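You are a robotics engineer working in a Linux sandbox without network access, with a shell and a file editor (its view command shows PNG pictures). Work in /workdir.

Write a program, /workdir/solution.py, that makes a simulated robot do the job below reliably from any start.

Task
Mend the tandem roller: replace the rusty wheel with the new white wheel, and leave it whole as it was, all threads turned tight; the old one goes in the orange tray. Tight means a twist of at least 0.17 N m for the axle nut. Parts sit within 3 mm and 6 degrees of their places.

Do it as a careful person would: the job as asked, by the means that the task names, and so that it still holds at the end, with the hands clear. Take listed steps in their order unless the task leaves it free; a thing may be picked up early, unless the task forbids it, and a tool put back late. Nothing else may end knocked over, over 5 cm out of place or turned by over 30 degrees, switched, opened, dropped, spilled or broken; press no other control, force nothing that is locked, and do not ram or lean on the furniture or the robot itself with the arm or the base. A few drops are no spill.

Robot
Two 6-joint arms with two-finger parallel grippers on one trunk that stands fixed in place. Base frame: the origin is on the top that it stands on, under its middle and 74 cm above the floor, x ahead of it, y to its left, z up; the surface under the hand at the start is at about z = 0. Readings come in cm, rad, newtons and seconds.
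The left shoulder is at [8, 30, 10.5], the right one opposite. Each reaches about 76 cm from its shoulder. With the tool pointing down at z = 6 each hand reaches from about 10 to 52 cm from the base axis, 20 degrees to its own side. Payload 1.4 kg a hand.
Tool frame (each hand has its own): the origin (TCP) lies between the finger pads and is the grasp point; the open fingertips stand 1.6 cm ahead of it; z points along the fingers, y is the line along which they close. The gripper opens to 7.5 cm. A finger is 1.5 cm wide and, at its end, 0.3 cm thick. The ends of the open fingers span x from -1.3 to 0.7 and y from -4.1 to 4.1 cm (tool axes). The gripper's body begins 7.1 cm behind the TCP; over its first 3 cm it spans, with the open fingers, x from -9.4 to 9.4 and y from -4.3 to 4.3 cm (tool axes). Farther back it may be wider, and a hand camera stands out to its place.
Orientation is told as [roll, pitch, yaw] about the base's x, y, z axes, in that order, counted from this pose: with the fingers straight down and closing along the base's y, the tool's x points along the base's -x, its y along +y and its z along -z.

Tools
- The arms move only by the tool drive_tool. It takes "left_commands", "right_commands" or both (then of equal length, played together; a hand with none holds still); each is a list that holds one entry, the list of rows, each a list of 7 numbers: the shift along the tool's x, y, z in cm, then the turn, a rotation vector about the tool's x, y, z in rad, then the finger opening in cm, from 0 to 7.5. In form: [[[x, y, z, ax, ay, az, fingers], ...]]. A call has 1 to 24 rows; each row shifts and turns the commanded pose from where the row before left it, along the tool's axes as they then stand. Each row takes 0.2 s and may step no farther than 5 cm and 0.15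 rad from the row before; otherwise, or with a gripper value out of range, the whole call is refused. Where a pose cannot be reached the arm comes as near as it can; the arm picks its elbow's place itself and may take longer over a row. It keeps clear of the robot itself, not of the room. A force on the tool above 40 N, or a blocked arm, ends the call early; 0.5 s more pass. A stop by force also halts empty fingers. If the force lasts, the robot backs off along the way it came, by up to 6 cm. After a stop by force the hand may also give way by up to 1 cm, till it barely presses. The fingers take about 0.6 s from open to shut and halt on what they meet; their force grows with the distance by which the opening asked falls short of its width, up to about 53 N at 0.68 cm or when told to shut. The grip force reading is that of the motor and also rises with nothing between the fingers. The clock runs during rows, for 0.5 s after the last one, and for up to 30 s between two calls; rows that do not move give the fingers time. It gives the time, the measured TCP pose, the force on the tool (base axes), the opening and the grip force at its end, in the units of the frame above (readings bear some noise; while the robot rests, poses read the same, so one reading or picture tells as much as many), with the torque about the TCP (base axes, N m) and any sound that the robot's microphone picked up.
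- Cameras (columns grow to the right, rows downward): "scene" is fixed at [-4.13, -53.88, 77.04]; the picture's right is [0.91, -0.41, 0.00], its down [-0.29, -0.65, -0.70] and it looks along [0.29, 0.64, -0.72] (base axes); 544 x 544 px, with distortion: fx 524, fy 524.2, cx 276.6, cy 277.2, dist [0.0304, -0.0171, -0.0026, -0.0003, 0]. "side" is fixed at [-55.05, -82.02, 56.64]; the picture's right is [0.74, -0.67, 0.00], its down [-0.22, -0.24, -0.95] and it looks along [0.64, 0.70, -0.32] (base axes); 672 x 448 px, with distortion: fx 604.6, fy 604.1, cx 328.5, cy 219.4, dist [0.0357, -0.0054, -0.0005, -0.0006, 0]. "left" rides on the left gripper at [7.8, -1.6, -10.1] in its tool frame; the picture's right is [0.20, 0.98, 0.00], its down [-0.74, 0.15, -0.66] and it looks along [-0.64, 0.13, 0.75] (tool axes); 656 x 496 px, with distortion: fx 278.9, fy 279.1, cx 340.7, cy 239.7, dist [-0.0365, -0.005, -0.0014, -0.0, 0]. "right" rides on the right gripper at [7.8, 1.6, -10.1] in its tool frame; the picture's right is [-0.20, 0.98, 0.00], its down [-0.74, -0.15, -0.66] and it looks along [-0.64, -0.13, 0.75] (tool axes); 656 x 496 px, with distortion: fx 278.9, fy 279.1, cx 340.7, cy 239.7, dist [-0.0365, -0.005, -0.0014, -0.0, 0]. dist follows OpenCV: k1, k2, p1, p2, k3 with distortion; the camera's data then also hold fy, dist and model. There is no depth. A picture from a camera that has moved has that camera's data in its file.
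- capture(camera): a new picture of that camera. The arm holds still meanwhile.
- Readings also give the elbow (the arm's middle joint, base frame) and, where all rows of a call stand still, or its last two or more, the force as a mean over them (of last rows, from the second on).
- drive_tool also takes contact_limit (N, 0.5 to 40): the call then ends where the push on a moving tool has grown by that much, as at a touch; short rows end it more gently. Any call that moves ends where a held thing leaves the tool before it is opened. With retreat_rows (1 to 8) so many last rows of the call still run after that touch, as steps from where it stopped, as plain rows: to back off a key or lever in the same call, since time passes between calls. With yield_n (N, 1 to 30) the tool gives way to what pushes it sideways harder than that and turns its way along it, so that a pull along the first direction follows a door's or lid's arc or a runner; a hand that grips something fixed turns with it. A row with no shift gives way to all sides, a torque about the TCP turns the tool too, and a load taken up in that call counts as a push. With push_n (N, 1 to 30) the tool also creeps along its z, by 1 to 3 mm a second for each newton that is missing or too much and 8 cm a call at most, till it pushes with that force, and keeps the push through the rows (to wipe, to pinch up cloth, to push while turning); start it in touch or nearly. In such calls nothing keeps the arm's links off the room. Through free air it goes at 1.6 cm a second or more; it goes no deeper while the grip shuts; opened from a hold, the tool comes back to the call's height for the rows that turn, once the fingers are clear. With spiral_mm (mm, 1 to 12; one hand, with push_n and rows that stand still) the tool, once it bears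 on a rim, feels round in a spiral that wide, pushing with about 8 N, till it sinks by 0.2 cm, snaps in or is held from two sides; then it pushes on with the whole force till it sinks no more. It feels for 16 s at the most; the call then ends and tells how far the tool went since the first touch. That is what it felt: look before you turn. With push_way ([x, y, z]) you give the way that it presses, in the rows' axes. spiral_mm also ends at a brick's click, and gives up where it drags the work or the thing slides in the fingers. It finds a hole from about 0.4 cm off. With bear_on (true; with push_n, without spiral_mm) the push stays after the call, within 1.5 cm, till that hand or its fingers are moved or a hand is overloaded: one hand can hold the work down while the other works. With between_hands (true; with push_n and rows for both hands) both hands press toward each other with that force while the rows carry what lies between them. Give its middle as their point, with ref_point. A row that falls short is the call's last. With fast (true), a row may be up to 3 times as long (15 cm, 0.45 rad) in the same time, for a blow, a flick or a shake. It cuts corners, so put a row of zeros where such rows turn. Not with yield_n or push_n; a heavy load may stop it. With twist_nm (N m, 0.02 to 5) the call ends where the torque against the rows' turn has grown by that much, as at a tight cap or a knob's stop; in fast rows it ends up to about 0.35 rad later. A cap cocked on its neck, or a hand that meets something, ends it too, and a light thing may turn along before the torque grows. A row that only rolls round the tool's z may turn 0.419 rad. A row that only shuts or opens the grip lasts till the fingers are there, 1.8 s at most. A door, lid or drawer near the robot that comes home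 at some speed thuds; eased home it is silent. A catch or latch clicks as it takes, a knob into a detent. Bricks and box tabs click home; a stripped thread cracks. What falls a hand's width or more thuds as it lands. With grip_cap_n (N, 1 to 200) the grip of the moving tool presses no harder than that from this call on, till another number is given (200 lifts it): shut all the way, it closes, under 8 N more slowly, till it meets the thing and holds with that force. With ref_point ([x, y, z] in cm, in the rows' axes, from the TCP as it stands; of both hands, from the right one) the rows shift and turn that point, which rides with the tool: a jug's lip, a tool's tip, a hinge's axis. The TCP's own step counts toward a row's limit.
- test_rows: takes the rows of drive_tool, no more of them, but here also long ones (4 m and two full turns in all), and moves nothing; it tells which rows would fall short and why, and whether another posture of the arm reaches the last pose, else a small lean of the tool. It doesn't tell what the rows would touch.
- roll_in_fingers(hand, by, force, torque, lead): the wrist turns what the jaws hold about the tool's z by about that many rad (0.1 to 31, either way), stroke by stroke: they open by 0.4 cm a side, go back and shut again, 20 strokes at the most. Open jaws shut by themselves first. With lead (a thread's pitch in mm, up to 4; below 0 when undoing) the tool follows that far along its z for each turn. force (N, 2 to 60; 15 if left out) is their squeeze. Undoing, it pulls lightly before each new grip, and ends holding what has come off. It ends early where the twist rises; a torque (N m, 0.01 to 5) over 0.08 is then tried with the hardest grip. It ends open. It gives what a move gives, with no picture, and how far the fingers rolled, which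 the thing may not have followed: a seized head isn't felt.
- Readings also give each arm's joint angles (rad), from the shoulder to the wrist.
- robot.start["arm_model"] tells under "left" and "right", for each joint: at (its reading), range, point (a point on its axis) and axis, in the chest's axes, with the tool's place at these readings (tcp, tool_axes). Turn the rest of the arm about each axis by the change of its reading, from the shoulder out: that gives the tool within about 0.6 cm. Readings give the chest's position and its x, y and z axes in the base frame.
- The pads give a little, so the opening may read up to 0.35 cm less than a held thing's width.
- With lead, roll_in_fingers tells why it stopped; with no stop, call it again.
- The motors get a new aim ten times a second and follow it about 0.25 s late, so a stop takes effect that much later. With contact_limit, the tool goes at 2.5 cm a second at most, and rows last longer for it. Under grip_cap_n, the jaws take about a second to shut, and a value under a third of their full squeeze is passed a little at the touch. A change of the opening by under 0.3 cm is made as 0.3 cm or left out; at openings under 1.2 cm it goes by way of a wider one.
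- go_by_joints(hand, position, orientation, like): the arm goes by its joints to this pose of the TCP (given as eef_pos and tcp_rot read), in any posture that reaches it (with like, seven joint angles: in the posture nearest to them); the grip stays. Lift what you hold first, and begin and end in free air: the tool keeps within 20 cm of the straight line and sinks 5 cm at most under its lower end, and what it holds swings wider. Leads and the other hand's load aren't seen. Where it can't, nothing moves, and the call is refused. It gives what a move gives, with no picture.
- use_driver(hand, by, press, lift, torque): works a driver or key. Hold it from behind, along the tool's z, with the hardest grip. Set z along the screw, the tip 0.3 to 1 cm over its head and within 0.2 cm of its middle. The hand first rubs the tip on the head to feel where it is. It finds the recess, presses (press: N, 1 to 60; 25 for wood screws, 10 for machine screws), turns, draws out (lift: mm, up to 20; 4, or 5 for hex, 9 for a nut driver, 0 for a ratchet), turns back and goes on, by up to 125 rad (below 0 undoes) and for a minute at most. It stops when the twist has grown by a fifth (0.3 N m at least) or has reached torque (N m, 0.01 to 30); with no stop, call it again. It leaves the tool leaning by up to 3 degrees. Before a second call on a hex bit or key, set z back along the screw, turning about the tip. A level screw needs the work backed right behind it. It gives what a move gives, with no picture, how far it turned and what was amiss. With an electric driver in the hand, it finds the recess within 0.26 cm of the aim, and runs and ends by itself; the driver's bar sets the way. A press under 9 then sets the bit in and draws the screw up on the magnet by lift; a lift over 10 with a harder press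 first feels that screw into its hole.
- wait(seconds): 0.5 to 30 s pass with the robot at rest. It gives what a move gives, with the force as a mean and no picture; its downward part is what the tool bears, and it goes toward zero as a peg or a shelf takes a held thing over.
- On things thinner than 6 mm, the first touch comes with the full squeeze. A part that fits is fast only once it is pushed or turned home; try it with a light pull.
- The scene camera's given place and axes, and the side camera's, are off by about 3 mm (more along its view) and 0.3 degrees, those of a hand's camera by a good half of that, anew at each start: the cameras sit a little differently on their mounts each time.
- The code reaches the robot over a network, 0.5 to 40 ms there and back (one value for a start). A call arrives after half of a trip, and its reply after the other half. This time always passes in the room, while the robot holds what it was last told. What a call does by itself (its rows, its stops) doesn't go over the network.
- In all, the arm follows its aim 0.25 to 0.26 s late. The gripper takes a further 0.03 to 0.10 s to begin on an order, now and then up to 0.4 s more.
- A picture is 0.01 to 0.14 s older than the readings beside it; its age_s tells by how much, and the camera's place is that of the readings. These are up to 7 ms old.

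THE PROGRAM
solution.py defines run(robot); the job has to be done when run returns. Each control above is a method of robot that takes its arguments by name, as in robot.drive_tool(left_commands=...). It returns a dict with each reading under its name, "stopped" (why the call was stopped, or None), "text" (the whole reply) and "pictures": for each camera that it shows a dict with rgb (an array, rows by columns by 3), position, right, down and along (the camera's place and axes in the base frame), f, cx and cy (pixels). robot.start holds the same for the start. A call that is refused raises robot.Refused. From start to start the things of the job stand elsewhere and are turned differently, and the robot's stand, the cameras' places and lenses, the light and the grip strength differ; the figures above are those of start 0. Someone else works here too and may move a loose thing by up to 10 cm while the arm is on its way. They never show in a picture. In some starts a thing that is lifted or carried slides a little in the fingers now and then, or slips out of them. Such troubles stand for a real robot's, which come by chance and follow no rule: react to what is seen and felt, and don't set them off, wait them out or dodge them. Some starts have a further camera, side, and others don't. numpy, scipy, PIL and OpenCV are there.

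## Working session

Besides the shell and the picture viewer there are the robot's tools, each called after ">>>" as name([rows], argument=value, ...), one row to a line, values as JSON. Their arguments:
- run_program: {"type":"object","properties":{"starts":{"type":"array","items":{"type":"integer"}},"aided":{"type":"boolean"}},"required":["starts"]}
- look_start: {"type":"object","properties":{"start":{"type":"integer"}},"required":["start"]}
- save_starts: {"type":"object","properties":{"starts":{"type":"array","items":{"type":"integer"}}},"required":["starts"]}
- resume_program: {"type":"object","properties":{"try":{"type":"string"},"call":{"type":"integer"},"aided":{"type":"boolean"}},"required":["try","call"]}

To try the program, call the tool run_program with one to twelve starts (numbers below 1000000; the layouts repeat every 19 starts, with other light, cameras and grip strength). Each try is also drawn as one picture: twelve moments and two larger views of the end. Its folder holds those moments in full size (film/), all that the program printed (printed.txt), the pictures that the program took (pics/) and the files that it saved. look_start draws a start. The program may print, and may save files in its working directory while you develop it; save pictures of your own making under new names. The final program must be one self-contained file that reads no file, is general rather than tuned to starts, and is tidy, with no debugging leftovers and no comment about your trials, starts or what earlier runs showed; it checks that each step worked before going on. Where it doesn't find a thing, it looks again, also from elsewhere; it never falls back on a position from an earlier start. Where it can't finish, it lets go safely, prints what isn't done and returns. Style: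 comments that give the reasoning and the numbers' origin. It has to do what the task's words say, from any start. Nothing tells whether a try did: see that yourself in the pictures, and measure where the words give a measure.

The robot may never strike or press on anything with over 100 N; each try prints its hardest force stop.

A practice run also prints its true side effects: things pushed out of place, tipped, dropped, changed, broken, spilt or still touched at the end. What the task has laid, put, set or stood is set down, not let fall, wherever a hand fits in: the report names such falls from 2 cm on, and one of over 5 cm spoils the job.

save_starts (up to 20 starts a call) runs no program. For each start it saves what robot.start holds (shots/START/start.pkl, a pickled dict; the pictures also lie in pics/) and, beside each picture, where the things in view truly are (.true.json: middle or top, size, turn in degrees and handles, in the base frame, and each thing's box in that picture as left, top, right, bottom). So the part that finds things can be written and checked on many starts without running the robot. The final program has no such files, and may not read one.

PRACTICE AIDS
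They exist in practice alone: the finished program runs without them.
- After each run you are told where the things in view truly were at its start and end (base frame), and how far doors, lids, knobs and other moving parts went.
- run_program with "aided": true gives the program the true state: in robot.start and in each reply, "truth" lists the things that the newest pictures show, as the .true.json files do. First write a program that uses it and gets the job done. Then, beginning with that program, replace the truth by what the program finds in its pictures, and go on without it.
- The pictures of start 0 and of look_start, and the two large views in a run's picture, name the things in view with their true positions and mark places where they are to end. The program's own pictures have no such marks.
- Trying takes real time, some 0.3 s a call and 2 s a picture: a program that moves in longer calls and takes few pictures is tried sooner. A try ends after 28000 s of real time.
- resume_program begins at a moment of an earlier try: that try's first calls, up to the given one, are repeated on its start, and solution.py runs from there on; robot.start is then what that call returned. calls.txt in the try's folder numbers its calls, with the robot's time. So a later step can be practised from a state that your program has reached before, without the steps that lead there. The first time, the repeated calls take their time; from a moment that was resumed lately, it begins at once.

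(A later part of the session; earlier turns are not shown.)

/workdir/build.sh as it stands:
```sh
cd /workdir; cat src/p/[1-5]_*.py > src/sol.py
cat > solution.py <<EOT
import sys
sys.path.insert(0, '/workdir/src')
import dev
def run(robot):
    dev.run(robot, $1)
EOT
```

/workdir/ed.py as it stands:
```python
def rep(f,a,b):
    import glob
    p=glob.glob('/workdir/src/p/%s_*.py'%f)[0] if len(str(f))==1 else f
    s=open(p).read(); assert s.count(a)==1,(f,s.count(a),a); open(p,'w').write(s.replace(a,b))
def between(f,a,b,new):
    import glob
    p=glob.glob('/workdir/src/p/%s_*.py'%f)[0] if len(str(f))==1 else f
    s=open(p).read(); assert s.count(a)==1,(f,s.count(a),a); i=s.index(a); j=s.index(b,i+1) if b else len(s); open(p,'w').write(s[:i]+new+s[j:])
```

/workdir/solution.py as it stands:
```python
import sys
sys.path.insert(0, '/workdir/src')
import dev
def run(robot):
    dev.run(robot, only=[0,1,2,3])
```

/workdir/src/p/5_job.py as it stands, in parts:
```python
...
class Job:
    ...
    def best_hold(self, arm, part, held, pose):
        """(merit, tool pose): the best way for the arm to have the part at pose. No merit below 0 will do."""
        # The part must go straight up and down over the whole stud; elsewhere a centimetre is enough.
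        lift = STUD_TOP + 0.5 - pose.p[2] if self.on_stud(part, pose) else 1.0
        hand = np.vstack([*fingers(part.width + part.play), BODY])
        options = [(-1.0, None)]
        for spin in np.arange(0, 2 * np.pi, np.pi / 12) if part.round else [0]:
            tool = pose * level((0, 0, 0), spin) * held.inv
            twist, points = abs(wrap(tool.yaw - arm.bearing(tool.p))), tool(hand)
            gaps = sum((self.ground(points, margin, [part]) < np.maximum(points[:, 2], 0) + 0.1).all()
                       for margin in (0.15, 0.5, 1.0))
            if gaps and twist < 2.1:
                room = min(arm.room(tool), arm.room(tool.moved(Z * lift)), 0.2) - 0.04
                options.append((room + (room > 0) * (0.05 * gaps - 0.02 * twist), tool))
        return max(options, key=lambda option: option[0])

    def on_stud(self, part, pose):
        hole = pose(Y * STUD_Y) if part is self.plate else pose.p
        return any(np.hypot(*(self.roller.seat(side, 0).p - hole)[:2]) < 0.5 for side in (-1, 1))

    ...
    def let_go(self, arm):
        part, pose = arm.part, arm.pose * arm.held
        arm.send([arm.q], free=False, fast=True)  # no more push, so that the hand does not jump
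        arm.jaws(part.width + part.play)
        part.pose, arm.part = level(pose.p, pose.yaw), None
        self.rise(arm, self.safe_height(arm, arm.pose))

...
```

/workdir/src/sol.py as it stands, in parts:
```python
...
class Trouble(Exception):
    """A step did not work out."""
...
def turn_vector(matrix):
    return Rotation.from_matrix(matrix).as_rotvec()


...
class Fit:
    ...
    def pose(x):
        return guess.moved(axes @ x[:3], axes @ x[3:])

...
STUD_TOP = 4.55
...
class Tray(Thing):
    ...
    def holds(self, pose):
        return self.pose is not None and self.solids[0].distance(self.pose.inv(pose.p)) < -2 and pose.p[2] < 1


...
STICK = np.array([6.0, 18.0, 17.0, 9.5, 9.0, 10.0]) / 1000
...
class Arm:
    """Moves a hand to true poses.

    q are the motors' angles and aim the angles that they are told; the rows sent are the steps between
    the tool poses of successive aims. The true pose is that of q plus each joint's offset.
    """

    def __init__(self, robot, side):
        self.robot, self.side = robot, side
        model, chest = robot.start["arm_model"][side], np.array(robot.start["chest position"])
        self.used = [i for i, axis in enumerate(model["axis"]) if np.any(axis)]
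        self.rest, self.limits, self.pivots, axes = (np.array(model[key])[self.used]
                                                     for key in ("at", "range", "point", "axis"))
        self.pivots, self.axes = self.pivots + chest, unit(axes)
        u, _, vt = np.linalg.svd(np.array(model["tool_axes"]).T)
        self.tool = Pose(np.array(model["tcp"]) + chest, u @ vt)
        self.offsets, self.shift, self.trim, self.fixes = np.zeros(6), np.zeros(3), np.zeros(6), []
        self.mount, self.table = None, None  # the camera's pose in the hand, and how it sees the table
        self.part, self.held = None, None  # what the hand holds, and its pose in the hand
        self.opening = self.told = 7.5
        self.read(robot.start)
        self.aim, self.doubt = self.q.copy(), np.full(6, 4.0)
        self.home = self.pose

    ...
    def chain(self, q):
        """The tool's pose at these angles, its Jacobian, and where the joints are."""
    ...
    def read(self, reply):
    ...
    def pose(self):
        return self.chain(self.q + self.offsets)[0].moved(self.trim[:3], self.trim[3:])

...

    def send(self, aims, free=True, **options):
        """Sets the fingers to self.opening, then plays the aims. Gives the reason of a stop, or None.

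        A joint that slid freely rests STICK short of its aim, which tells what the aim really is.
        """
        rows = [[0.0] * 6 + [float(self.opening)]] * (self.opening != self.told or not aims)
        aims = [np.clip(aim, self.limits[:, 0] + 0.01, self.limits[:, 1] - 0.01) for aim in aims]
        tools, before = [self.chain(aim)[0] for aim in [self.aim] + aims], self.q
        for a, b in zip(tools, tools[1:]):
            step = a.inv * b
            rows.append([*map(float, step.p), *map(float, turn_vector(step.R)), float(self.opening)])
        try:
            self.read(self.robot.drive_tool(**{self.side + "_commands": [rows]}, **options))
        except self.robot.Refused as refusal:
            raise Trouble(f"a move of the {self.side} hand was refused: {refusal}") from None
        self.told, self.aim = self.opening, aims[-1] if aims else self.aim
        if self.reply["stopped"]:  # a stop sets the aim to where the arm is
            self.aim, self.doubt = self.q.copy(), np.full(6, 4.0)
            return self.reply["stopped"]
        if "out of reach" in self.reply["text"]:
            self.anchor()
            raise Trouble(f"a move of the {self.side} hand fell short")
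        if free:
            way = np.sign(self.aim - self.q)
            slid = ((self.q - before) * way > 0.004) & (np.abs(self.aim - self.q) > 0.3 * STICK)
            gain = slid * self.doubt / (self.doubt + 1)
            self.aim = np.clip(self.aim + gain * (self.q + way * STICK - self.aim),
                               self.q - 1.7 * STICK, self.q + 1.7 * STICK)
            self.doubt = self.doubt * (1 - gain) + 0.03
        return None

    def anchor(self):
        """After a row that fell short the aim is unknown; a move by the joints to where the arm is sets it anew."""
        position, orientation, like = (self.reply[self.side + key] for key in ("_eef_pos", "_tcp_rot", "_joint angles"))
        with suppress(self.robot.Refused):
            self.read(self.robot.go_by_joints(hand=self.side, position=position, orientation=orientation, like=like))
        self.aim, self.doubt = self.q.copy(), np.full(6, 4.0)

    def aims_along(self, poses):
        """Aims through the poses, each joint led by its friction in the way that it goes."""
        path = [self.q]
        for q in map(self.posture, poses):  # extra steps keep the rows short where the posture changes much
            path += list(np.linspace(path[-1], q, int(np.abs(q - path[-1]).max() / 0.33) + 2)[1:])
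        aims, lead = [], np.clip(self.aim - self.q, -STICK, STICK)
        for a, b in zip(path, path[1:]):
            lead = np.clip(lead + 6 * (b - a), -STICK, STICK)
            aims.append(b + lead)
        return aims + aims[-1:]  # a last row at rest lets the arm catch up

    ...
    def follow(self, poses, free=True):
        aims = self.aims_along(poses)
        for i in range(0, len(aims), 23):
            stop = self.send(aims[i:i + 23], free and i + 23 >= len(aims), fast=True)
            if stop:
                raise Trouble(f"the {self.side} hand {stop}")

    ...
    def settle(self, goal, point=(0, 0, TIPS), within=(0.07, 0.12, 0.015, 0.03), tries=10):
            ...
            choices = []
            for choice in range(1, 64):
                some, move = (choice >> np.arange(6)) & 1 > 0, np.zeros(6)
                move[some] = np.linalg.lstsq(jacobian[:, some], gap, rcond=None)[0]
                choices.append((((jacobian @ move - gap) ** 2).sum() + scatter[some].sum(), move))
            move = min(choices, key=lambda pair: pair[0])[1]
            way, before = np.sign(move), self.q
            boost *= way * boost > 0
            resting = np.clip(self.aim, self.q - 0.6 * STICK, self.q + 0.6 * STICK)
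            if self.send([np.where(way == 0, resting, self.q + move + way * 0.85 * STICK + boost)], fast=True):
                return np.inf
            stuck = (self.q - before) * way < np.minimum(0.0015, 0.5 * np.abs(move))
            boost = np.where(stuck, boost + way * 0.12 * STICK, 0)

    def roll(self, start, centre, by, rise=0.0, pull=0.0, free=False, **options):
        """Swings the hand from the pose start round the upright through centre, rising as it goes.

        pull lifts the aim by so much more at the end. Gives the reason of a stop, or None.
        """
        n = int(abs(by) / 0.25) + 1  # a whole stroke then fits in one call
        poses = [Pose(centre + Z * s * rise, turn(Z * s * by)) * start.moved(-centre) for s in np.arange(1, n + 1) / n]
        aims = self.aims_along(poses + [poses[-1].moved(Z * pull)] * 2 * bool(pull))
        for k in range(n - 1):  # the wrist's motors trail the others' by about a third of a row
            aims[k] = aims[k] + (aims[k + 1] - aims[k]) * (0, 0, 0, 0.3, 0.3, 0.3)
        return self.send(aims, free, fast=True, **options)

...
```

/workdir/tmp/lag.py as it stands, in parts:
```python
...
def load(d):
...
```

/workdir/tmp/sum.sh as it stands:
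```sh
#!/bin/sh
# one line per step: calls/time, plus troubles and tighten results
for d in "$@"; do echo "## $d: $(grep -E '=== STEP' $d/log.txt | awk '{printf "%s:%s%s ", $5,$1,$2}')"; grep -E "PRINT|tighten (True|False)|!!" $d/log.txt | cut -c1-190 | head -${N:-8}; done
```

```bash
cd /workdir && cat > tmp/e4.py <<'EOF'
import sys; sys.path.insert(0,'/workdir')
from ed import *
rep(4,"""        self.aim, self.doubt = self.q.copy(), np.full(6, 4.0)
        self.home""","""        self.aim = self.q
        self.lag = np.array([-STICK, STICK])  # how far short of its aim each joint rests after going down, up
        self.home""")
between(4,"    def send(self","    def aims_along(",'''    def send(self, aims, free=True, **options):
        """Sets the fingers to self.opening, then plays the aims. Gives the reason of a stop, or None.

        Each free move tells the lag of the joints that slid, which changes with posture and load.
        """
        steps = [(np.clip(aim, self.limits[:, 0] + 0.01, self.limits[:, 1] - 0.01), self.opening) for aim in aims]
        if self.opening > self.told < self.width - 0.15:  # no more push before letting go, or the hand jumps
            steps = [(self.q, self.told), (self.q, self.opening)] + steps
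        elif self.opening != self.told or not steps:
            steps = [(self.aim, self.opening)] + steps
        rows, tool, before = [], self.chain(self.aim)[0], self.q
        for aim, opening in steps:
            step, tool = tool.inv * self.chain(aim)[0], self.chain(aim)[0]
            rows.append([round(float(value), 9) for value in (*step.p, *turn_vector(step.R), opening)])
        try:
            self.read(self.robot.drive_tool(**{self.side + "_commands": [rows]}, fast=True, **options))
        except self.robot.Refused as refusal:
            raise Trouble(f"a move of the {self.side} hand was refused: {refusal}") from None
        self.aim, self.told = steps[-1]
        stop, short = self.reply["stopped"], "out of reach" in self.reply["text"]
        if stop or short:
            self.anchor()
        elif free:
            for lag, way in zip(self.lag, (-1, 1)):
                share = (self.aim - self.q) / (way * STICK)
                slid = ((self.q - before) * way > 0.004) & (share > 0.3) & (share < 1.8)
                lag += 0.4 * slid * (self.aim - self.q - lag)
        if short:
            raise Trouble(f"a move of the {self.side} hand fell short")
        return stop

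    def anchor(self):
        """After a call that was cut short the aim is unknown; a move by the joints to where the arm is sets it."""
        position, orientation, like = (self.reply[self.side + key] for key in ("_eef_pos", "_tcp_rot", "_joint angles"))
        self.aim = self.q
        with suppress(self.robot.Refused):
            self.read(self.robot.go_by_joints(hand=self.side, position=position, orientation=orientation, like=like))

''')
rep(4,"np.clip(self.aim - self.q, -STICK, STICK)","np.clip(self.aim - self.q, *self.lag)")
rep(4,"np.clip(lead + 6 * (b - a), -STICK, STICK)","np.clip(lead + 6 * (b - a), *self.lag)")
rep(4,"""        for i in range(0, len(aims), 23):
            stop = self.send(aims[i:i + 23], free and i + 23 >= len(aims), fast=True)""","""        for i in range(0, len(aims), 22):  # a call takes 24 rows, and the fingers may need two
            stop = self.send(aims[i:i + 22], free and i + 22 >= len(aims))""")
rep(4,"""            resting = np.clip(self.aim, self.q - 0.6 * STICK, self.q + 0.6 * STICK)
            if self.send([np.where(way == 0, resting, self.q + move + way * 0.85 * STICK + boost)], fast=True):""","""            resting = np.clip(self.aim - self.q, *(0.6 * self.lag))
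            moving = move + 0.9 * np.where(way < 0, *self.lag) + boost
            if self.send([self.q + np.where(way == 0, resting, moving)]):""")
rep(4,"return self.send(aims, free, fast=True, **options)","return self.send(aims, free, **options)")
rep(5,"""        arm.send([arm.q], free=False, fast=True)  # no more push, so that the hand does not jump
""","")
rep(4,"""    q are the motors' angles and aim the angles that they are told; the rows sent are the steps between
    the tool poses of successive aims.""","""    q are the motors' angles and aim the angles that they are told; the rows sent are the steps between
    the tool poses of successive aims.""")
EOF
python3 tmp/e4.py && sh build.sh "" && python3 -c "import sys; sys.path.insert(0,'src'); import sol"; grep -E "^\[(10[0-9]|11[0-5]) " runs/019_start4/log.txt | cut -c1-200
```

```text
[100 238s] overview scene
[100 238s] === STEP 5 put the rusty wheel in the tray real 442s
[101 238s] go right [-6.09 -9.11 10.  ] 56 tilt 0
[101 238s] go left [ 6.76 18.57 10.9 ] 0 tilt 1
[104 247s] look right 95 0.98 corr [ 0.77 -1.36 -0.56] [-3.7  2.1 -0.1] at [ -5.56 -10.38   9.59] yaw 57 tilt 4.0 w 7.51
[104 247s] go right [ -2.66 -24.44   9.  ] 34 tilt 0
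[106 249s] look right 60 0.98 corr [0.21 0.19 0.27] [ 0.7 -0.5  0.5] at [ -2.5  -24.36   8.94] yaw 34 tilt 0.1 w 7.51
[106 249s]    seen orange tray 79 1.0 [  0.06 -23.54  -0.03] tilt 0.3 yaw 0.2 0.99 true [  0.  -23.5   0. ] tilt 0 yaw -90.0
[106 249s] go left [ 0.  -3.6  3.4] -60 tilt 0
[106 249s] go right [  6.68 -40.25  12.21] 0 tilt 1
[109 257s] look left 89 1.0 corr [-0.    0.01  0.22] [-0.1 -0.3  0.3] at [-0.05 -3.76  7.69] yaw -60 tilt 0.7 w 6.33
[109 257s]    seen rusty wheel 69 0.78 [-0.05 -3.6   1.6 ] tilt 0.6 yaw 0.2 1.0 true [ 0.  -3.6  1.6] tilt 0 yaw -90.0
[109 257s]    seen rusty wheel 68 0.77 [-0.02 -3.63  1.55] tilt 0.3 yaw -0.0 1.0 true [ 0.  -3.6  1.6] tilt 0 yaw -90.0
[110 259s]    travel [-0.05 -3.6   3.4 ] -> [-0.11 -3.5   3.44] yaw -60 tilt 0.1 w 6.33 g 0.1 F [-1.4, 0.8, 2.5] T 0.02
[111 260s]    jaws 3.8 [-0.11 -3.51  3.43] yaw -60 tilt 0.1 w 4.74 g 51.7 F [-2.0, 0.0, 2.8] T 0.01
[112 262s]    travel [-0.11 -3.51  7.59] -> [-0.07 -3.41  7.11] yaw -60 tilt 0.5 w 4.74 g 51.9 F [-0.4, 0.2, -4.1] T -0.01
[113 262s]    travel [-0.11 -3.51  7.89] -> [-0.19 -3.65  7.57] yaw -60 tilt 0.6 w 4.74 g 51.6 F [0.3, -0.1, -3.3] T 0.01
[114 262s] look left 71 1.0 corr [ 0.08  0.02 -0.16] [ 0.1 -0.2 -0. ] at [-0.12 -3.63  7.41] yaw -60 tilt 0.5 w 4.74
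[114 262s]    held rusty wheel 65 0.74 [-0.11 -3.68  5.49] tilt 2.2 yaw -60.3 [-0.05 -0.    1.92] x [ 0.05 -0.    0.08 -0.    0.03  0.  ] true [-0.1 -3.7  5.5] tilt 1 yaw -90.0
[114 262s] PRINT Trouble: the rusty wheel cannot be set down as it is held.
[114 262s] RECOVER left rusty wheel
[115 262s] overview scene
```

```bash
cd /workdir && cat > tmp/e5.py <<'EOF'
import sys; sys.path.insert(0,'/workdir')
from ed import *
rep(5,"""        # The part must go straight up and down over the whole stud; elsewhere a centimetre is enough.
        lift = STUD_TOP + 0.5 - pose.p[2] if self.on_stud(part, pose) else 1.0
""","""        # The part must go straight up and down past a stud or the tray's rim; elsewhere a centimetre is enough.
        lift = STUD_TOP + 1.0 - pose.p[2] if self.on_stud(part, pose) or self.tray.holds(pose) else 1.0
""")
EOF
python3 tmp/e5.py && sh build.sh ""
```

```text
(no output)
```

>>> run_program(starts=[8,9,10,11,12,15], aided=true)

```text
start 8: the program ran to its end; ended at 349 s after 179 calls; force stops 0; side effects: none; picture: runs/023_start8/film.png
truly, at the start (base frame, cm): white wheel middle [32.8, 4.6, 2.4], turned -90.0 degrees; white wheel middle [22.0, 16.6, 0.8], turned 46.0 degrees; side plate middle [33.5, 1.0, 4.1], turned -90.0 degrees; axle nut middle [32.8, 4.6, 4.2], turned -90.0 degrees; axle nut middle [32.8, -2.6, 4.2], turned -90.0 degrees; rusty wheel middle [32.8, -2.6, 2.4], turned -90.0 degrees; orange tray top [32.8, -22.5, 0.4], turned -90.0 degrees; orange tray middle [32.8, -22.5, 1.5], turned -90.0 degrees; plate gasket middle [35.8, -43.5, 2.0], turned 0.0 degrees; parts board middle [33.8, -46.5, 0.9], turned -90.0 degrees; plate nut middle [22.0, -40.7, 1.5], turned -90.0 degrees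; backplate middle [35.8, -50.7, 2.1], turned 0.0 degrees; plate nut middle [22.0, -46.3, 1.5], turned -90.0 degrees; leaflet middle [57.4, 6.4, 13.3], turned -97.0 degrees; thumb turn middle [22.0, -52.1, 1.9], turned -90.0 degrees; door offcut middle [37.8, -69.0, 3.2], turned -90.0 degrees
truly, at the end (base frame, cm): white wheel middle [32.8, 4.6, 2.4], turned -90.0 degrees; white wheel middle [24.2, 16.5, 0.8], turned 180.0 degrees; side plate middle [17.5, -1.4, 0.8], turned -90.0 degrees; axle nut middle [24.2, 4.7, 0.7], turned -45.0 degrees; axle nut middle [24.1, -9.2, 0.7], turned -18.0 degrees; rusty wheel middle [32.7, -22.6, 1.2], turned -165.0 degrees; orange tray top [32.8, -22.5, 0.4], turned -90.0 degrees; leaflet middle [57.4, 6.4, 13.3], turned -97.0 degrees; orange tray middle [32.8, -22.5, 1.5], turned -90.0 degrees
Trouble: the new white wheel does not sit in the fingers as it should.
Trouble: the new white wheel does not sit in the fingers as it should.
Trouble: a move of the right hand fell short.
Trouble: a move of the right hand fell short.
FAILED put the new wheel on Trouble('a move of the right hand fell short')

start 9: the program ran to its end; ended at 422 s after 274 calls; force stops 0; side effects: none; picture: runs/023_start9/film.png
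truly, at the start (base frame, cm): white wheel middle [32.8, 4.6, 2.4], turned -90.0 degrees; white wheel middle [23.2, 21.3, 0.8], turned 55.0 degrees; side plate middle [33.5, 1.0, 4.1], turned -90.0 degrees; axle nut middle [32.8, 4.6, 4.2], turned -90.0 degrees; axle nut middle [32.8, -2.6, 4.2], turned -90.0 degrees; rusty wheel middle [32.8, -2.6, 2.4], turned -90.0 degrees; orange tray top [32.8, -22.5, 0.4], turned -90.0 degrees; orange tray middle [32.8, -22.5, 1.5], turned -90.0 degrees; plate gasket middle [35.8, -43.5, 2.0], turned 0.0 degrees; parts board middle [33.8, -46.5, 0.9], turned -90.0 degrees; plate nut middle [22.0, -40.7, 1.5], turned -90.0 degrees; backplate middle [35.8, -50.7, 2.1], turned 0.0 degrees; leaflet middle [53.0, -7.9, 13.3], turned -91.0 degrees; plate nut middle [22.0, -46.3, 1.5], turned -90.0 degrees; door offcut middle [37.8, -69.0, 3.2], turned -90.0 degrees; leaflet middle [58.9, -69.0, 13.3], turned -90.0 degrees
truly, at the end (base frame, cm): white wheel middle [32.8, 4.6, 2.4], turned -90.0 degrees; white wheel middle [23.2, 21.3, 0.8], turned 55.0 degrees; side plate middle [16.7, -1.2, 0.8], turned -90.0 degrees; axle nut middle [23.2, 5.2, 0.7], turned -39.0 degrees; axle nut middle [23.3, -2.8, 0.7], turned -12.0 degrees; rusty wheel middle [26.1, -7.2, 1.4], turned -108.0 degrees; orange tray top [32.8, -22.5, 0.4], turned -90.0 degrees; orange tray middle [32.8, -22.5, 1.5], turned -90.0 degrees; plate nut middle [22.0, -40.7, 1.5], turned -90.0 degrees; plate nut middle [22.0, -46.3, 1.5], turned -90.0 degrees; leaflet middle [53.0, -7.9, 13.3], turned -91.0 degrees; plate gasket middle [35.8, -43.5, 2.0], turned 0.0 degrees; parts board middle [33.8, -46.5, 0.9], turned -90.0 degrees; thumb turn middle [22.0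, -52.1, 1.9], turned -90.0 degrees
Trouble: the right hand stopped in row 6 (right hand): the held thing left the tool; the commanded pose is now the measu
Trouble: the rusty wheel is not to be found.
Trouble: the rusty wheel is not to be found.
Trouble: the rusty wheel is not to be found.
FAILED put the rusty wheel in the tray Trouble('the rusty wheel is not to be found')

start 10: the program ran to its end; ended at 301 s after 131 calls; force stops 0; side effects: none; picture: runs/023_start10/film.png
truly, at the start (base frame, cm): white wheel middle [37.8, 9.6, 2.4], turned -90.0 degrees; white wheel middle [25.5, 11.7, 0.8], turned 63.0 degrees; side plate middle [38.5, 6.0, 4.1], turned -90.0 degrees; axle nut middle [37.8, 9.6, 4.2], turned -90.0 degrees; axle nut middle [37.8, 2.4, 4.2], turned -90.0 degrees; rusty wheel middle [37.8, 2.4, 2.4], turned -90.0 degrees; orange tray top [37.8, -17.5, 0.4], turned -90.0 degrees; plate gasket middle [40.8, -38.5, 2.0], turned 0.0 degrees; orange tray middle [37.8, -17.5, 1.5], turned -90.0 degrees; parts board middle [38.8, -41.5, 0.9], turned -90.0 degrees; plate nut middle [27.0, -35.7, 1.5], turned -90.0 degrees; backplate middle [40.8, -45.7, 2.1], turned 0.0 degrees; leaflet middle [56.1, 17.3, 13.3], turned -91.0 degrees; plate nut middle [27.0, -41.3, 1.5], turned -90.0 degrees; thumb turn middle [27.0, -47.1, 1.9], turned -90.0 degrees; door offcut middle [42.8, -64.0, 3.2], turned -90.0 degrees
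truly, at the end (base frame, cm): white wheel middle [37.8, 9.6, 2.4], turned -90.0 degrees; white wheel middle [25.5, 11.7, 0.8], turned 63.0 degrees; side plate middle [38.5, 6.0, 4.1], turned -90.0 degrees; axle nut middle [28.2, 5.7, 0.7], turned -35.0 degrees; axle nut middle [37.9, 7.1, 4.8], turned -24.0 degrees; rusty wheel middle [37.8, 2.4, 2.4], turned -90.0 degrees; orange tray top [37.8, -17.5, 0.4], turned -90.0 degrees; plate nut middle [27.0, -35.7, 1.5], turned -90.0 degrees; plate nut middle [27.0, -41.3, 1.5], turned -90.0 degrees; leaflet middle [56.1, 17.3, 13.3], turned -91.0 degrees; orange tray middle [37.8, -17.5, 1.5], turned -90.0 degrees; thumb turn middle [27.0, -47.1, 1.9], turned -90.0 degrees; plate gasket middle [40.8, -38.5, 2.0], turned 0.0 degrees; parts board middle [38.8, -41.5, 0.9], turned -90.0 degrees; backplate middle [40.8, -45.7, 2.1], turned 0.0 degrees
Trouble: the fingers slid off the nut.
Trouble: the nut is not to be seen on its stud.
Trouble: a move of the right hand fell short.
Trouble: a move of the right hand fell short.
FAILED take the second nut off Trouble('a move of the right hand fell short')

start 11: the program ran to its end; ended at 675 s after 359 calls; force stops 0; side effects: none; picture: runs/023_start11/film.png
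truly, at the start (base frame, cm): white wheel middle [32.8, 14.6, 2.4], turned -90.0 degrees; white wheel middle [21.5, 8.7, 0.8], turned -63.0 degrees; side plate middle [33.5, 11.0, 4.1], turned -90.0 degrees; axle nut middle [32.8, 14.6, 4.2], turned -90.0 degrees; axle nut middle [32.8, 7.4, 4.2], turned -90.0 degrees; rusty wheel middle [32.8, 7.4, 2.4], turned -90.0 degrees; orange tray top [32.8, -12.5, 0.4], turned -90.0 degrees; plate gasket middle [35.8, -33.5, 2.0], turned 0.0 degrees; parts board middle [33.8, -36.5, 0.9], turned -90.0 degrees; backplate middle [35.8, -40.7, 2.1], turned 0.0 degrees; plate nut middle [22.0, -30.7, 1.5], turned -90.0 degrees; orange tray middle [32.8, -12.5, 1.5], turned -90.0 degrees; plate nut middle [22.0, -36.3, 1.5], turned -90.0 degrees; leaflet middle [55.9, 14.2, 13.3], turned -84.0 degrees; thumb turn middle [22.0, -42.1, 1.9], turned -90.0 degrees; door offcut middle [37.8, -59.0, 3.2], turned -90.0 degrees
truly, at the end (base frame, cm): white wheel middle [32.8, 14.6, 2.4], turned -90.0 degrees; white wheel middle [32.8, 7.4, 2.4], turned -63.0 degrees; side plate middle [33.6, 11.0, 4.1], turned -90.0 degrees; axle nut middle [32.8, 14.6, 4.2], turned -37.0 degrees; axle nut middle [32.8, 7.4, 4.2], turned -45.0 degrees; rusty wheel middle [32.8, -12.8, 1.2], turned 0.0 degrees; orange tray top [32.8, -12.5, 0.4], turned -90.0 degrees; plate gasket middle [35.8, -33.5, 2.0], turned 0.0 degrees; parts board middle [33.8, -36.5, 0.9], turned -90.0 degrees; backplate middle [35.8, -40.7, 2.1], turned 0.0 degrees; orange tray middle [32.8, -12.5, 1.5], turned -90.0 degrees; plate nut middle [22.0, -30.7, 1.5], turned -90.0 degrees; plate nut middle [22.0, -36.3, 1.5], turned -90.0 degrees; leaflet middle [55.9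, 14.2, 13.3], turned -84.0 degrees; thumb turn middle [22.0, -42.1, 1.9], turned -90.0 degrees; door offcut middle [37.8, -59.0, 3.2], turned -90.0 degrees
done

start 12: the program ran to its end; ended at 164 s after 106 calls; force stops 0; side effects: none; picture: runs/023_start12/film.png
truly, at the start (base frame, cm): white wheel middle [32.8, 14.6, 2.4], turned -90.0 degrees; white wheel middle [17.8, 8.9, 0.8], turned 7.0 degrees; side plate middle [33.5, 11.0, 4.1], turned -90.0 degrees; axle nut middle [32.8, 14.6, 4.2], turned -90.0 degrees; axle nut middle [32.8, 7.4, 4.2], turned -90.0 degrees; rusty wheel middle [32.8, 7.4, 2.4], turned -90.0 degrees; orange tray top [32.8, -12.5, 0.4], turned -90.0 degrees; plate gasket middle [35.8, -33.5, 2.0], turned 0.0 degrees; leaflet middle [52.4, 20.5, 13.3], turned -75.0 degrees; parts board middle [33.8, -36.5, 0.9], turned -90.0 degrees; backplate middle [35.8, -40.7, 2.1], turned 0.0 degrees; plate nut middle [22.0, -30.7, 1.5], turned -90.0 degrees; orange tray middle [32.8, -12.5, 1.5], turned -90.0 degrees; plate nut middle [22.0, -36.3, 1.5], turned -90.0 degrees; thumb turn middle [22.0, -42.1, 1.9], turned -90.0 degrees; door offcut middle [37.8, -59.0, 3.2], turned -90.0 degrees
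truly, at the end (base frame, cm): white wheel middle [32.8, 14.6, 2.4], turned -90.0 degrees; white wheel middle [17.8, 8.9, 0.8], turned 7.0 degrees; side plate middle [33.5, 11.0, 4.1], turned -90.0 degrees; axle nut middle [32.8, 14.6, 4.2], turned -90.0 degrees; axle nut middle [32.8, 7.4, 4.2], turned -90.0 degrees; rusty wheel middle [32.8, 7.4, 2.4], turned -90.0 degrees; orange tray top [32.8, -12.5, 0.4], turned -90.0 degrees; leaflet middle [52.4, 20.5, 13.3], turned -75.0 degrees; orange tray middle [32.8, -12.5, 1.5], turned -90.0 degrees; plate nut middle [22.0, -30.7, 1.5], turned -90.0 degrees; plate nut middle [22.0, -36.3, 1.5], turned -90.0 degrees; plate gasket middle [35.8, -33.5, 2.0], turned 0.0 degrees; thumb turn middle [22.0, -42.1, 1.9], turned -90.0 degrees; parts board middle [33.8, -36.5, 0.9], turned -90.0 degrees; backplate middle [35.8, -40.7, 2.1], turned 0.0 degrees
Trouble: the roller is not to be found.
Trouble: the roller is not to be found.
Trouble: the roller is not to be found.
Trouble: the roller is not to be found.
FAILED find the roller Trouble('the roller is not to be found')

start 15: the program ran to its end; ended at 167 s after 106 calls; force stops 0; side effects: none; picture: runs/023_start15/film.png
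truly, at the start (base frame, cm): white wheel middle [32.8, 4.6, 2.4], turned -90.0 degrees; white wheel middle [25.5, -7.5, 0.8], turned -108.0 degrees; side plate middle [33.5, 1.0, 4.1], turned -90.0 degrees; axle nut middle [32.8, 4.6, 4.2], turned -90.0 degrees; axle nut middle [32.8, -2.6, 4.2], turned -90.0 degrees; rusty wheel middle [32.8, -2.6, 2.4], turned -90.0 degrees; orange tray top [32.8, -22.5, 0.4], turned -90.0 degrees; orange tray middle [32.8, -22.5, 1.5], turned -90.0 degrees; plate gasket middle [35.8, -43.5, 2.0], turned 0.0 degrees; parts board middle [33.8, -46.5, 0.9], turned -90.0 degrees; plate nut middle [22.0, -40.7, 1.5], turned -90.0 degrees; backplate middle [35.8, -50.7, 2.1], turned 0.0 degrees; leaflet middle [54.8, 9.5, 13.3], turned -89.0 degrees; plate nut middle [22.0, -46.3, 1.5], turned -90.0 degrees; door offcut middle [37.8, -69.0, 3.2], turned -90.0 degrees; leaflet middle [58.9, -69.0, 13.3], turned -90.0 degrees
truly, at the end (base frame, cm): white wheel middle [32.8, 4.6, 2.4], turned -90.0 degrees; white wheel middle [25.5, -7.5, 0.8], turned -108.0 degrees; side plate middle [33.5, 1.0, 4.1], turned -90.0 degrees; axle nut middle [32.8, 4.6, 4.2], turned -90.0 degrees; axle nut middle [32.8, -2.6, 4.2], turned -90.0 degrees; rusty wheel middle [32.8, -2.6, 2.4], turned -90.0 degrees; orange tray top [32.8, -22.5, 0.4], turned -90.0 degrees; leaflet middle [54.8, 9.5, 13.3], turned -89.0 degrees; orange tray middle [32.8, -22.5, 1.5], turned -90.0 degrees; plate nut middle [22.0, -40.7, 1.5], turned -90.0 degrees; plate nut middle [22.0, -46.3, 1.5], turned -90.0 degrees; plate gasket middle [35.8, -43.5, 2.0], turned 0.0 degrees; parts board middle [33.8, -46.5, 0.9], turned -90.0 degrees
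Trouble: the roller is not to be found.
Trouble: the roller is not to be found.
Trouble: the roller is not to be found.
Trouble: the roller is not to be found.
FAILED find the roller Trouble('the roller is not to be found')
```

```bash
cd /workdir && sed -i 's/"PRINT|tighten (True|False)|!!" $d\/log.txt/"PRINT|tighten (True|False)|!!" $d\/log.txt | grep -v "torque grew"/' tmp/sum.sh && N=10 sh tmp/sum.sh runs/023_start*
```

```text
## runs/023_start10: 0:[00s] 1:[10s] 2:[59129s] 
[96 244s] PRINT Trouble: the fingers slid off the nut.
[103 262s] PRINT Trouble: the nut is not to be seen on its stud.
[120 290s] !! ["right hand out of reach, approached as far as the arm can: row 19 (row 19: the arm would meet the robot's body"]
[121 290s] PRINT Trouble: a move of the right hand fell short.
[123 293s] !! ["right hand out of reach, approached as far as the arm can: row 3 (row 3: the arm would meet the robot's body; "]
[124 294s] PRINT Trouble: a move of the right hand fell short.
[126 296s] !! ["right hand out of reach, approached as far as the arm can: row 2 (row 2: the arm would meet the robot's body; "]
[127 297s] PRINT Trouble: a move of the right hand fell short.
[129 299s] !! ["right hand out of reach, approached as far as the arm can: row 2 (row 2: the arm would meet the robot's body; "]
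[130 300s] PRINT Trouble: a move of the right hand fell short.
## runs/023_start11: 0:[00s] 1:[10s] 2:[43116s] 3:[85230s] 4:[101246s] 5:[102246s] 6:[129280s] 7:[163317s] 8:[188340s] 9:[276513s] 
[274 511s] tighten True [0.   0.13 0.2  0.28 0.34]
[356 668s] tighten True [0.   0.21 0.2  0.32 0.39]
[359 674s] PRINT done
## runs/023_start12: 0:[00s] 
[15 22s] PRINT Trouble: the roller is not to be found.
[33 50s] PRINT Trouble: the roller is not to be found.
[51 78s] PRINT Trouble: the roller is not to be found.
[69 106s] PRINT Trouble: the roller is not to be found.
[87 134s] PRINT Trouble: the roller is not to be found.
[105 163s] PRINT Trouble: the roller is not to be found.
[106 164s] PRINT FAILED find the roller Trouble('the roller is not to be found')
## runs/023_start15: 0:[00s] 
[15 23s] PRINT Trouble: the roller is not to be found.
[33 51s] PRINT Trouble: the roller is not to be found.
[51 79s] PRINT Trouble: the roller is not to be found.
[69 108s] PRINT Trouble: the roller is not to be found.
[87 137s] PRINT Trouble: the roller is not to be found.
[105 166s] PRINT Trouble: the roller is not to be found.
[106 167s] PRINT FAILED find the roller Trouble('the roller is not to be found')
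## runs/023_start8: 0:[00s] 1:[10s] 2:[58128s] 3:[102247s] 4:[118267s] 5:[119267s] 6:[138294s] 
[148 309s] PRINT Trouble: the new white wheel does not sit in the fingers as it should.
[160 320s] PRINT Trouble: the new white wheel does not sit in the fingers as it should.
[168 337s] !! ['right hand out of reach, approached as far as the arm can: row 16 (row 16: the arm would meet the other arm; s']
[169 338s] PRINT Trouble: a move of the right hand fell short.
[171 341s] !! ['right hand out of reach, approached as far as the arm can: row 4 (row 4: the arm would meet the other arm; sho']
[172 341s] PRINT Trouble: a move of the right hand fell short.
[174 344s] !! ['right hand out of reach, approached as far as the arm can: row 2 (row 2: the arm would meet the other arm; sho']
[175 345s] PRINT Trouble: a move of the right hand fell short.
[177 347s] !! ['right hand out of reach, approached as far as the arm can: row 3 (row 3: the arm would meet the other arm; sho']
[178 348s] PRINT Trouble: a move of the right hand fell short.
## runs/023_start9: 0:[00s] 1:[10s] 2:[43116s] 3:[104248s] 4:[126268s] 5:[129272s] 
[139 288s] !! ['stopped in row 6 (right hand): the held thing left the tool; the commanded pose is now the measured one']
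[140 288s] PRINT Trouble: the right hand stopped in row 6 (right hand): the held thing left the tool; the commanded pose is now the measured one.
[169 319s] PRINT Trouble: the rusty wheel is not to be found.
[195 345s] PRINT Trouble: the rusty wheel is not to be found.
[221 370s] PRINT Trouble: the rusty wheel is not to be found.
[247 396s] PRINT Trouble: the rusty wheel is not to be found.
[273 421s] PRINT Trouble: the rusty wheel is not to be found.
[274 422s] PRINT FAILED put the rusty wheel in the tray Trouble('the rusty wheel is not to be found')
```

```bash
cd /workdir && echo "#8"; grep -E "^\[(13[89]|14[0-9]|15[0-9]|16[0-8]) " runs/023_start8/log.txt | grep -v travel | cut -c1-180 | sed 's/new white wheel//'; echo "#10"; grep -E "^\[(8[6-9]|9[0-9]|10[0-9]|11[0-9]|120) " runs/023_start10/log.txt | grep -v travel| cut -c1-170
```

```text
#8
[138 294s] look right 73 0.87 corr [ 0.07 -0.03 -0.01] [ 0.  -0.1 -0.3] at [ -0.35 -23.67   4.84] yaw 15 tilt 0.9 w 6.36
[138 294s]    seen rusty wheel 76 0.86 [ -0.07 -23.57   0.39] tilt 1.0 yaw 15.1 1.0 true [ -0.1 -23.6   0.4] tilt 0 yaw -165.0
[138 294s] === STEP 6 put the new wheel on real 618s
[138 294s] go right [-11.09  15.48   1.8 ] 180 tilt 0
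[141 302s] look right 14 1.0 NOFIX [0. 0. 0.] [0. 0. 0.] at [-11.06  15.35   4.91] yaw 180 tilt 0.2 w 6.36
[141 302s]    seen  74 0.84 [-11.    15.72   0.2 ] tilt 0.3 yaw 0.0 1.0 true [-10.8  15.6   0. ] tilt 0 yaw 46.0
[144 305s]    settle 0.93 calls 1
[145 307s]    jaws 3.8 [-10.97  15.69   2.03] yaw 180 tilt 0.0 w 4.59 g 50.9 F [2.0, 9.0, 2.0] T 0.03
[148 309s] look right 15 1.0 NOFIX [0. 0. 0.] [0. 0. 0.] at [-11.02  15.53   3.16] yaw 180 tilt 0.5 w 4.59
[148 309s] PRINT Trouble: the  does not sit in the fingers as it should.
[148 309s] RECOVER right 
[149 309s] overview scene
[150 309s] look right 15 1.0 NOFIX [0. 0. 0.] [0. 0. 0.] at [-11.02  15.53   3.16] yaw 180 tilt 0.5 w 4.59
[150 309s] spot  [-16.1  12.5  -0. ]
[150 309s] go right [-16.07  12.48   1.83] 135 tilt 0
[153 314s]    jaws 6.3 [-15.96  12.32   2.03] yaw 135 tilt 0.4 w 6.29 g 0.0 F [-0.2, -0.3, -0.6] T -0.02
[154 315s] go right [-16.1   12.36   1.8 ] 135 tilt 0
[156 316s] look right 13 1.0 NOFIX [0. 0. 0.] [0. 0. 0.] at [-16.06  12.2    4.24] yaw 135 tilt 0.7 w 6.29
[156 316s]    seen  80 0.91 [-15.99  12.18   0.27] tilt 0.3 yaw 135.1 1.0 true [-15.8  12.1   0. ] tilt 0 yaw 1.0
[158 319s]    jaws 3.8 [-15.78  12.14   2.01] yaw 135 tilt 0.2 w 4.59 g 41.8 F [1.1, 7.4, 0.6] T -0.01
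[160 320s] look right 10 0.83 NOFIX [0. 0. 0.] [0. 0. 0.] at [-15.71  12.37   3.14] yaw 135 tilt 0.3 w 4.59
[160 320s] PRINT Trouble: the  does not sit in the fingers as it should.
[160 320s] RECOVER right 
[161 320s] overview scene
[162 320s] look right 8 0.67 NOFIX [0. 0. 0.] [0. 0. 0.] at [-15.71  12.37   3.14] yaw 135 tilt 0.3 w 4.59
[162 320s] spot  [-8.59 15.48 -0.  ]
[162 320s] go right [-8.71 15.6   1.74] -45 tilt 0
[166 331s]    jaws 6.3 [-8.88 15.07  1.99] yaw -45 tilt 1.3 w 6.29 g 0.0 F [-2.0, -2.9, -1.1] T 0.0
[167 332s] go right [-8.71 15.02  1.8 ] -180 tilt 0
[168 337s] !! ['right hand out of reach, approached as far as the arm can: row 16 (row 16: the arm would meet the other arm; s']
#10
[86 208s]    roll -231 [-0.1  -3.42  5.7 ] yaw -155 tilt 0.4 w 3.84 g 0.0 F [3.2, -4.9, 0.7] T 0.05 true [ 0.  -3.6  4. ] tilt 0 yaw 91.0
[88 210s]    settle 0.85 calls 2
[89 215s]    roll 232 [-0.15 -3.69  5.93] yaw 76 tilt 0.6 w 2.24 g 50.0 F [0.4, -0.7, -5.3] T -0.07 true [ 0.  -3.6  4.1] tilt 0 yaw -37.0
[90 219s]    roll -231 [ 0.08 -3.51  5.96] yaw -155 tilt 0.4 w 3.76 g 0.2 F [3.5, -5.6, 1.1] T 0.03 true [ 0.  -3.6  4.1] tilt 0 yaw -37.0
[91 219s] look left 106 0.95 corr [-0.01 -0.02 -0.01] [0.  0.  0.1] at [ 0.07 -3.52  5.95] yaw -155 tilt 0.4 w 3.76
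[91 219s]    height axle nut 51 0.91 [-0.03 -3.64  4.08] tilt 0.1 yaw -0.0  true [ 0.  -3.6  4.1] tilt 0 yaw -37.0
[92 224s]    roll 232 [-0.15 -3.81  6.05] yaw 77 tilt 0.7 w 2.28 g 54.1 F [0.5, -0.9, -4.6] T -0.05 true [ 0.  -3.6  4.2] tilt 0 yaw -165.0
[93 229s]    roll -232 [ 0.01 -3.47  6.04] yaw -155 tilt 0.2 w 3.76 g 0.1 F [4.1, -4.9, 0.3] T 0.03 true [ 0.  -3.6  4.2] tilt 0 yaw -165.0
[94 234s]    roll 232 [-0.23 -3.73  6.44] yaw 77 tilt 0.6 w 2.24 g 52.4 F [1.1, 0.7, -3.2] T -0.01 true [ 0.  -3.5  4.6] tilt 1 yaw 68.0
[95 239s]    roll -232 [-0.13 -3.45  5.94] yaw -155 tilt 0.5 w 3.84 g 0.1 F [3.4, -3.9, 0.5] T 0.07 true [ 0.5 -2.8  3.1] tilt 90 yaw -36.0
[96 244s]    roll 232 [-0.04 -3.56  6.55] yaw 77 tilt 0.3 w 1.44 g 0.0 F [0.5, 0.0, -2.6] T -0.04 true [ 1.1 -1.2  3.3] tilt 90 yaw -50.0
[96 244s] PRINT Trouble: the fingers slid off the nut.
[96 244s] RECOVER left None
[97 245s]    jaws 2.6399999999999997 [-0.02 -3.58  6.62] yaw 77 tilt 0.3 w 2.62 g 0.1 F [1.5, -1.7, -2.4] T -0.03
[98 246s] go left [-0.  -3.6  6.1] -155 tilt 0
[101 256s] look left 120 0.99 corr [0.03 0.02 0.01] [ 0.1  0.1 -0. ] at [ 0.15 -3.69  8.18] yaw -156 tilt 0.2 w 3.84
[101 256s]    NOT axle nut 4 0.07 [-0.02 -3.59  4.24] tilt 0.0 yaw -0.2  true [ 1.1 -1.2  3.3] tilt 90 yaw -50.0
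[101 256s] go left [-0.  -3.6  6.1] -41 tilt 0
[103 262s] look left 124 0.93 corr [ 0.01 -0.02  0.08] [-0.2  0.3  0. ] at [ 0.07 -3.73  8.29] yaw -41 tilt 0.4 w 3.84
[103 262s]    NOT axle nut 2 0.04 [ 0.02 -3.61  4.25] tilt 0.0 yaw -0.2  true [ 1.1 -1.2  3.3] tilt 90 yaw -50.0
[103 262s] PRINT Trouble: the nut is not to be seen on its stud.
[103 262s] RECOVER left None
[104 263s]    jaws 5.04 [ 0.05 -3.77  8.29] yaw -40 tilt 0.4 w 5.05 g 0.1 F [-3.2, 2.7, -0.8] T -0.05
[105 263s] overview scene
[105 263s] go left [ 0.55 -4.19  5.3 ] -90 tilt 0
[107 266s] look left 75 1.0 corr [ 0.08  0.13 -0.17] [0.1 0.1 0.4] at [ 0.56 -4.19  7.03] yaw -90 tilt 0.8 w 3.84
[107 266s]    NOT axle nut 2 0.04 [ 0.43 -4.3   3.4 ] tilt 0.0 yaw -0.0 0.0 true [ 1.1 -1.2  3.3] tilt 90 yaw -50.0
[107 266s]    NOT axle nut 0 0.0 [-1.94 -6.2   3.4 ] tilt 0.0 yaw -0.0 0.0 true [ 1.1 -1.2  3.3] tilt 90 yaw -50.0
[107 266s] go left [-1.99  7.8   5.3 ] -30 tilt 0
[110 270s] look left 137 0.93 corr [-0.1  -0.14  0.16] [-0.3 -0.1 -0.5] at [-2.18  7.89  7.26] yaw -30 tilt 0.4 w 3.84
[110 270s]    NOT axle nut 6 0.11 [-1.76  7.64  3.39] tilt 0.1 yaw 0.0 0.0 true [ 0.5 -0.3  3.1] tilt 90 yaw -45.0
[110 270s]    NOT axle nut 2 0.13 [-1.73  4.08  3.41] tilt 0.0 yaw -0.0 0.0 true [ 0.5 -0.3  3.1] tilt 90 yaw -45.0
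[110 270s]    NOT axle nut 4 0.17 [1.73 9.56 1.4 ] tilt 0.0 yaw -0.0 0.0 true [ 0.5 -0.3  3.1] tilt 90 yaw -45.0
[110 270s]    NOT axle nut 8 0.53 [ 1.01 -0.33  3.46] tilt 0.1 yaw -0.0 0.91 true [ 0.5 -0.3  3.1] tilt 90 yaw -45.0
[110 270s] go left [ 1.68 23.53 11.43] 0 tilt 1
[112 273s] overview scene
[112 273s] go left [ 0.54 -0.19  5.3 ] 0 tilt 0
[114 277s] look left 154 0.96 corr [0.1  0.07 0.03] [-0.1 -0.   0.2] at [ 0.4  -0.29  7.48] yaw 1 tilt 0.4 w 3.84
[114 277s]    NOT axle nut 20 0.36 [ 0.83 -0.22  3.48] tilt 0.3 yaw -0.0 1.0 true [ 0.5 -0.3  3.1] tilt 90 yaw -45.0
[114 277s]    NOT axle nut 16 0.29 [ 0.85 -0.25  3.43] tilt 0.2 yaw 0.0 1.0 true [ 0.5 -0.3  3.1] tilt 90 yaw -45.0
[114 277s]    NOT axle nut 0 0.0 [2.53 3.31 3.4 ] tilt 0.0 yaw -0.0 0.0 true [ 0.5 -0.3  3.1] tilt 90 yaw -45.0
[114 277s]    NOT axle nut 2 0.33 [ 3.75 -3.4   3.42] tilt 0.0 yaw -0.0 0.0 true [ 0.5 -0.3  3.1] tilt 90 yaw -45.0
[114 277s]    NOT axle nut 0 0.0 [ 4.84 -3.15  1.42] tilt 0.0 yaw 0.0 0.0 true [ 0.5 -0.3  3.1] tilt 90 yaw -45.0
[115 277s] overview side
[116 277s] go right [-6.68 -7.56 10.  ] 48 tilt 0
[116 277s] go left [ 1.68 23.53 11.43] 0 tilt 1
[119 285s] look right 83 0.92 corr [-0.05 -0.03 -0.15] [ 0.9  1.6 -0.5] at [-6.84 -7.5   9.78] yaw 48 tilt 2.0 w 7.49
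[119 285s] go right [-31.05 -50.05   1.9 ] -135 tilt 0
[120 290s] !! ["right hand out of reach, approached as far as the arm can: row 19 (row 19: the arm would meet the robot's body"]
```

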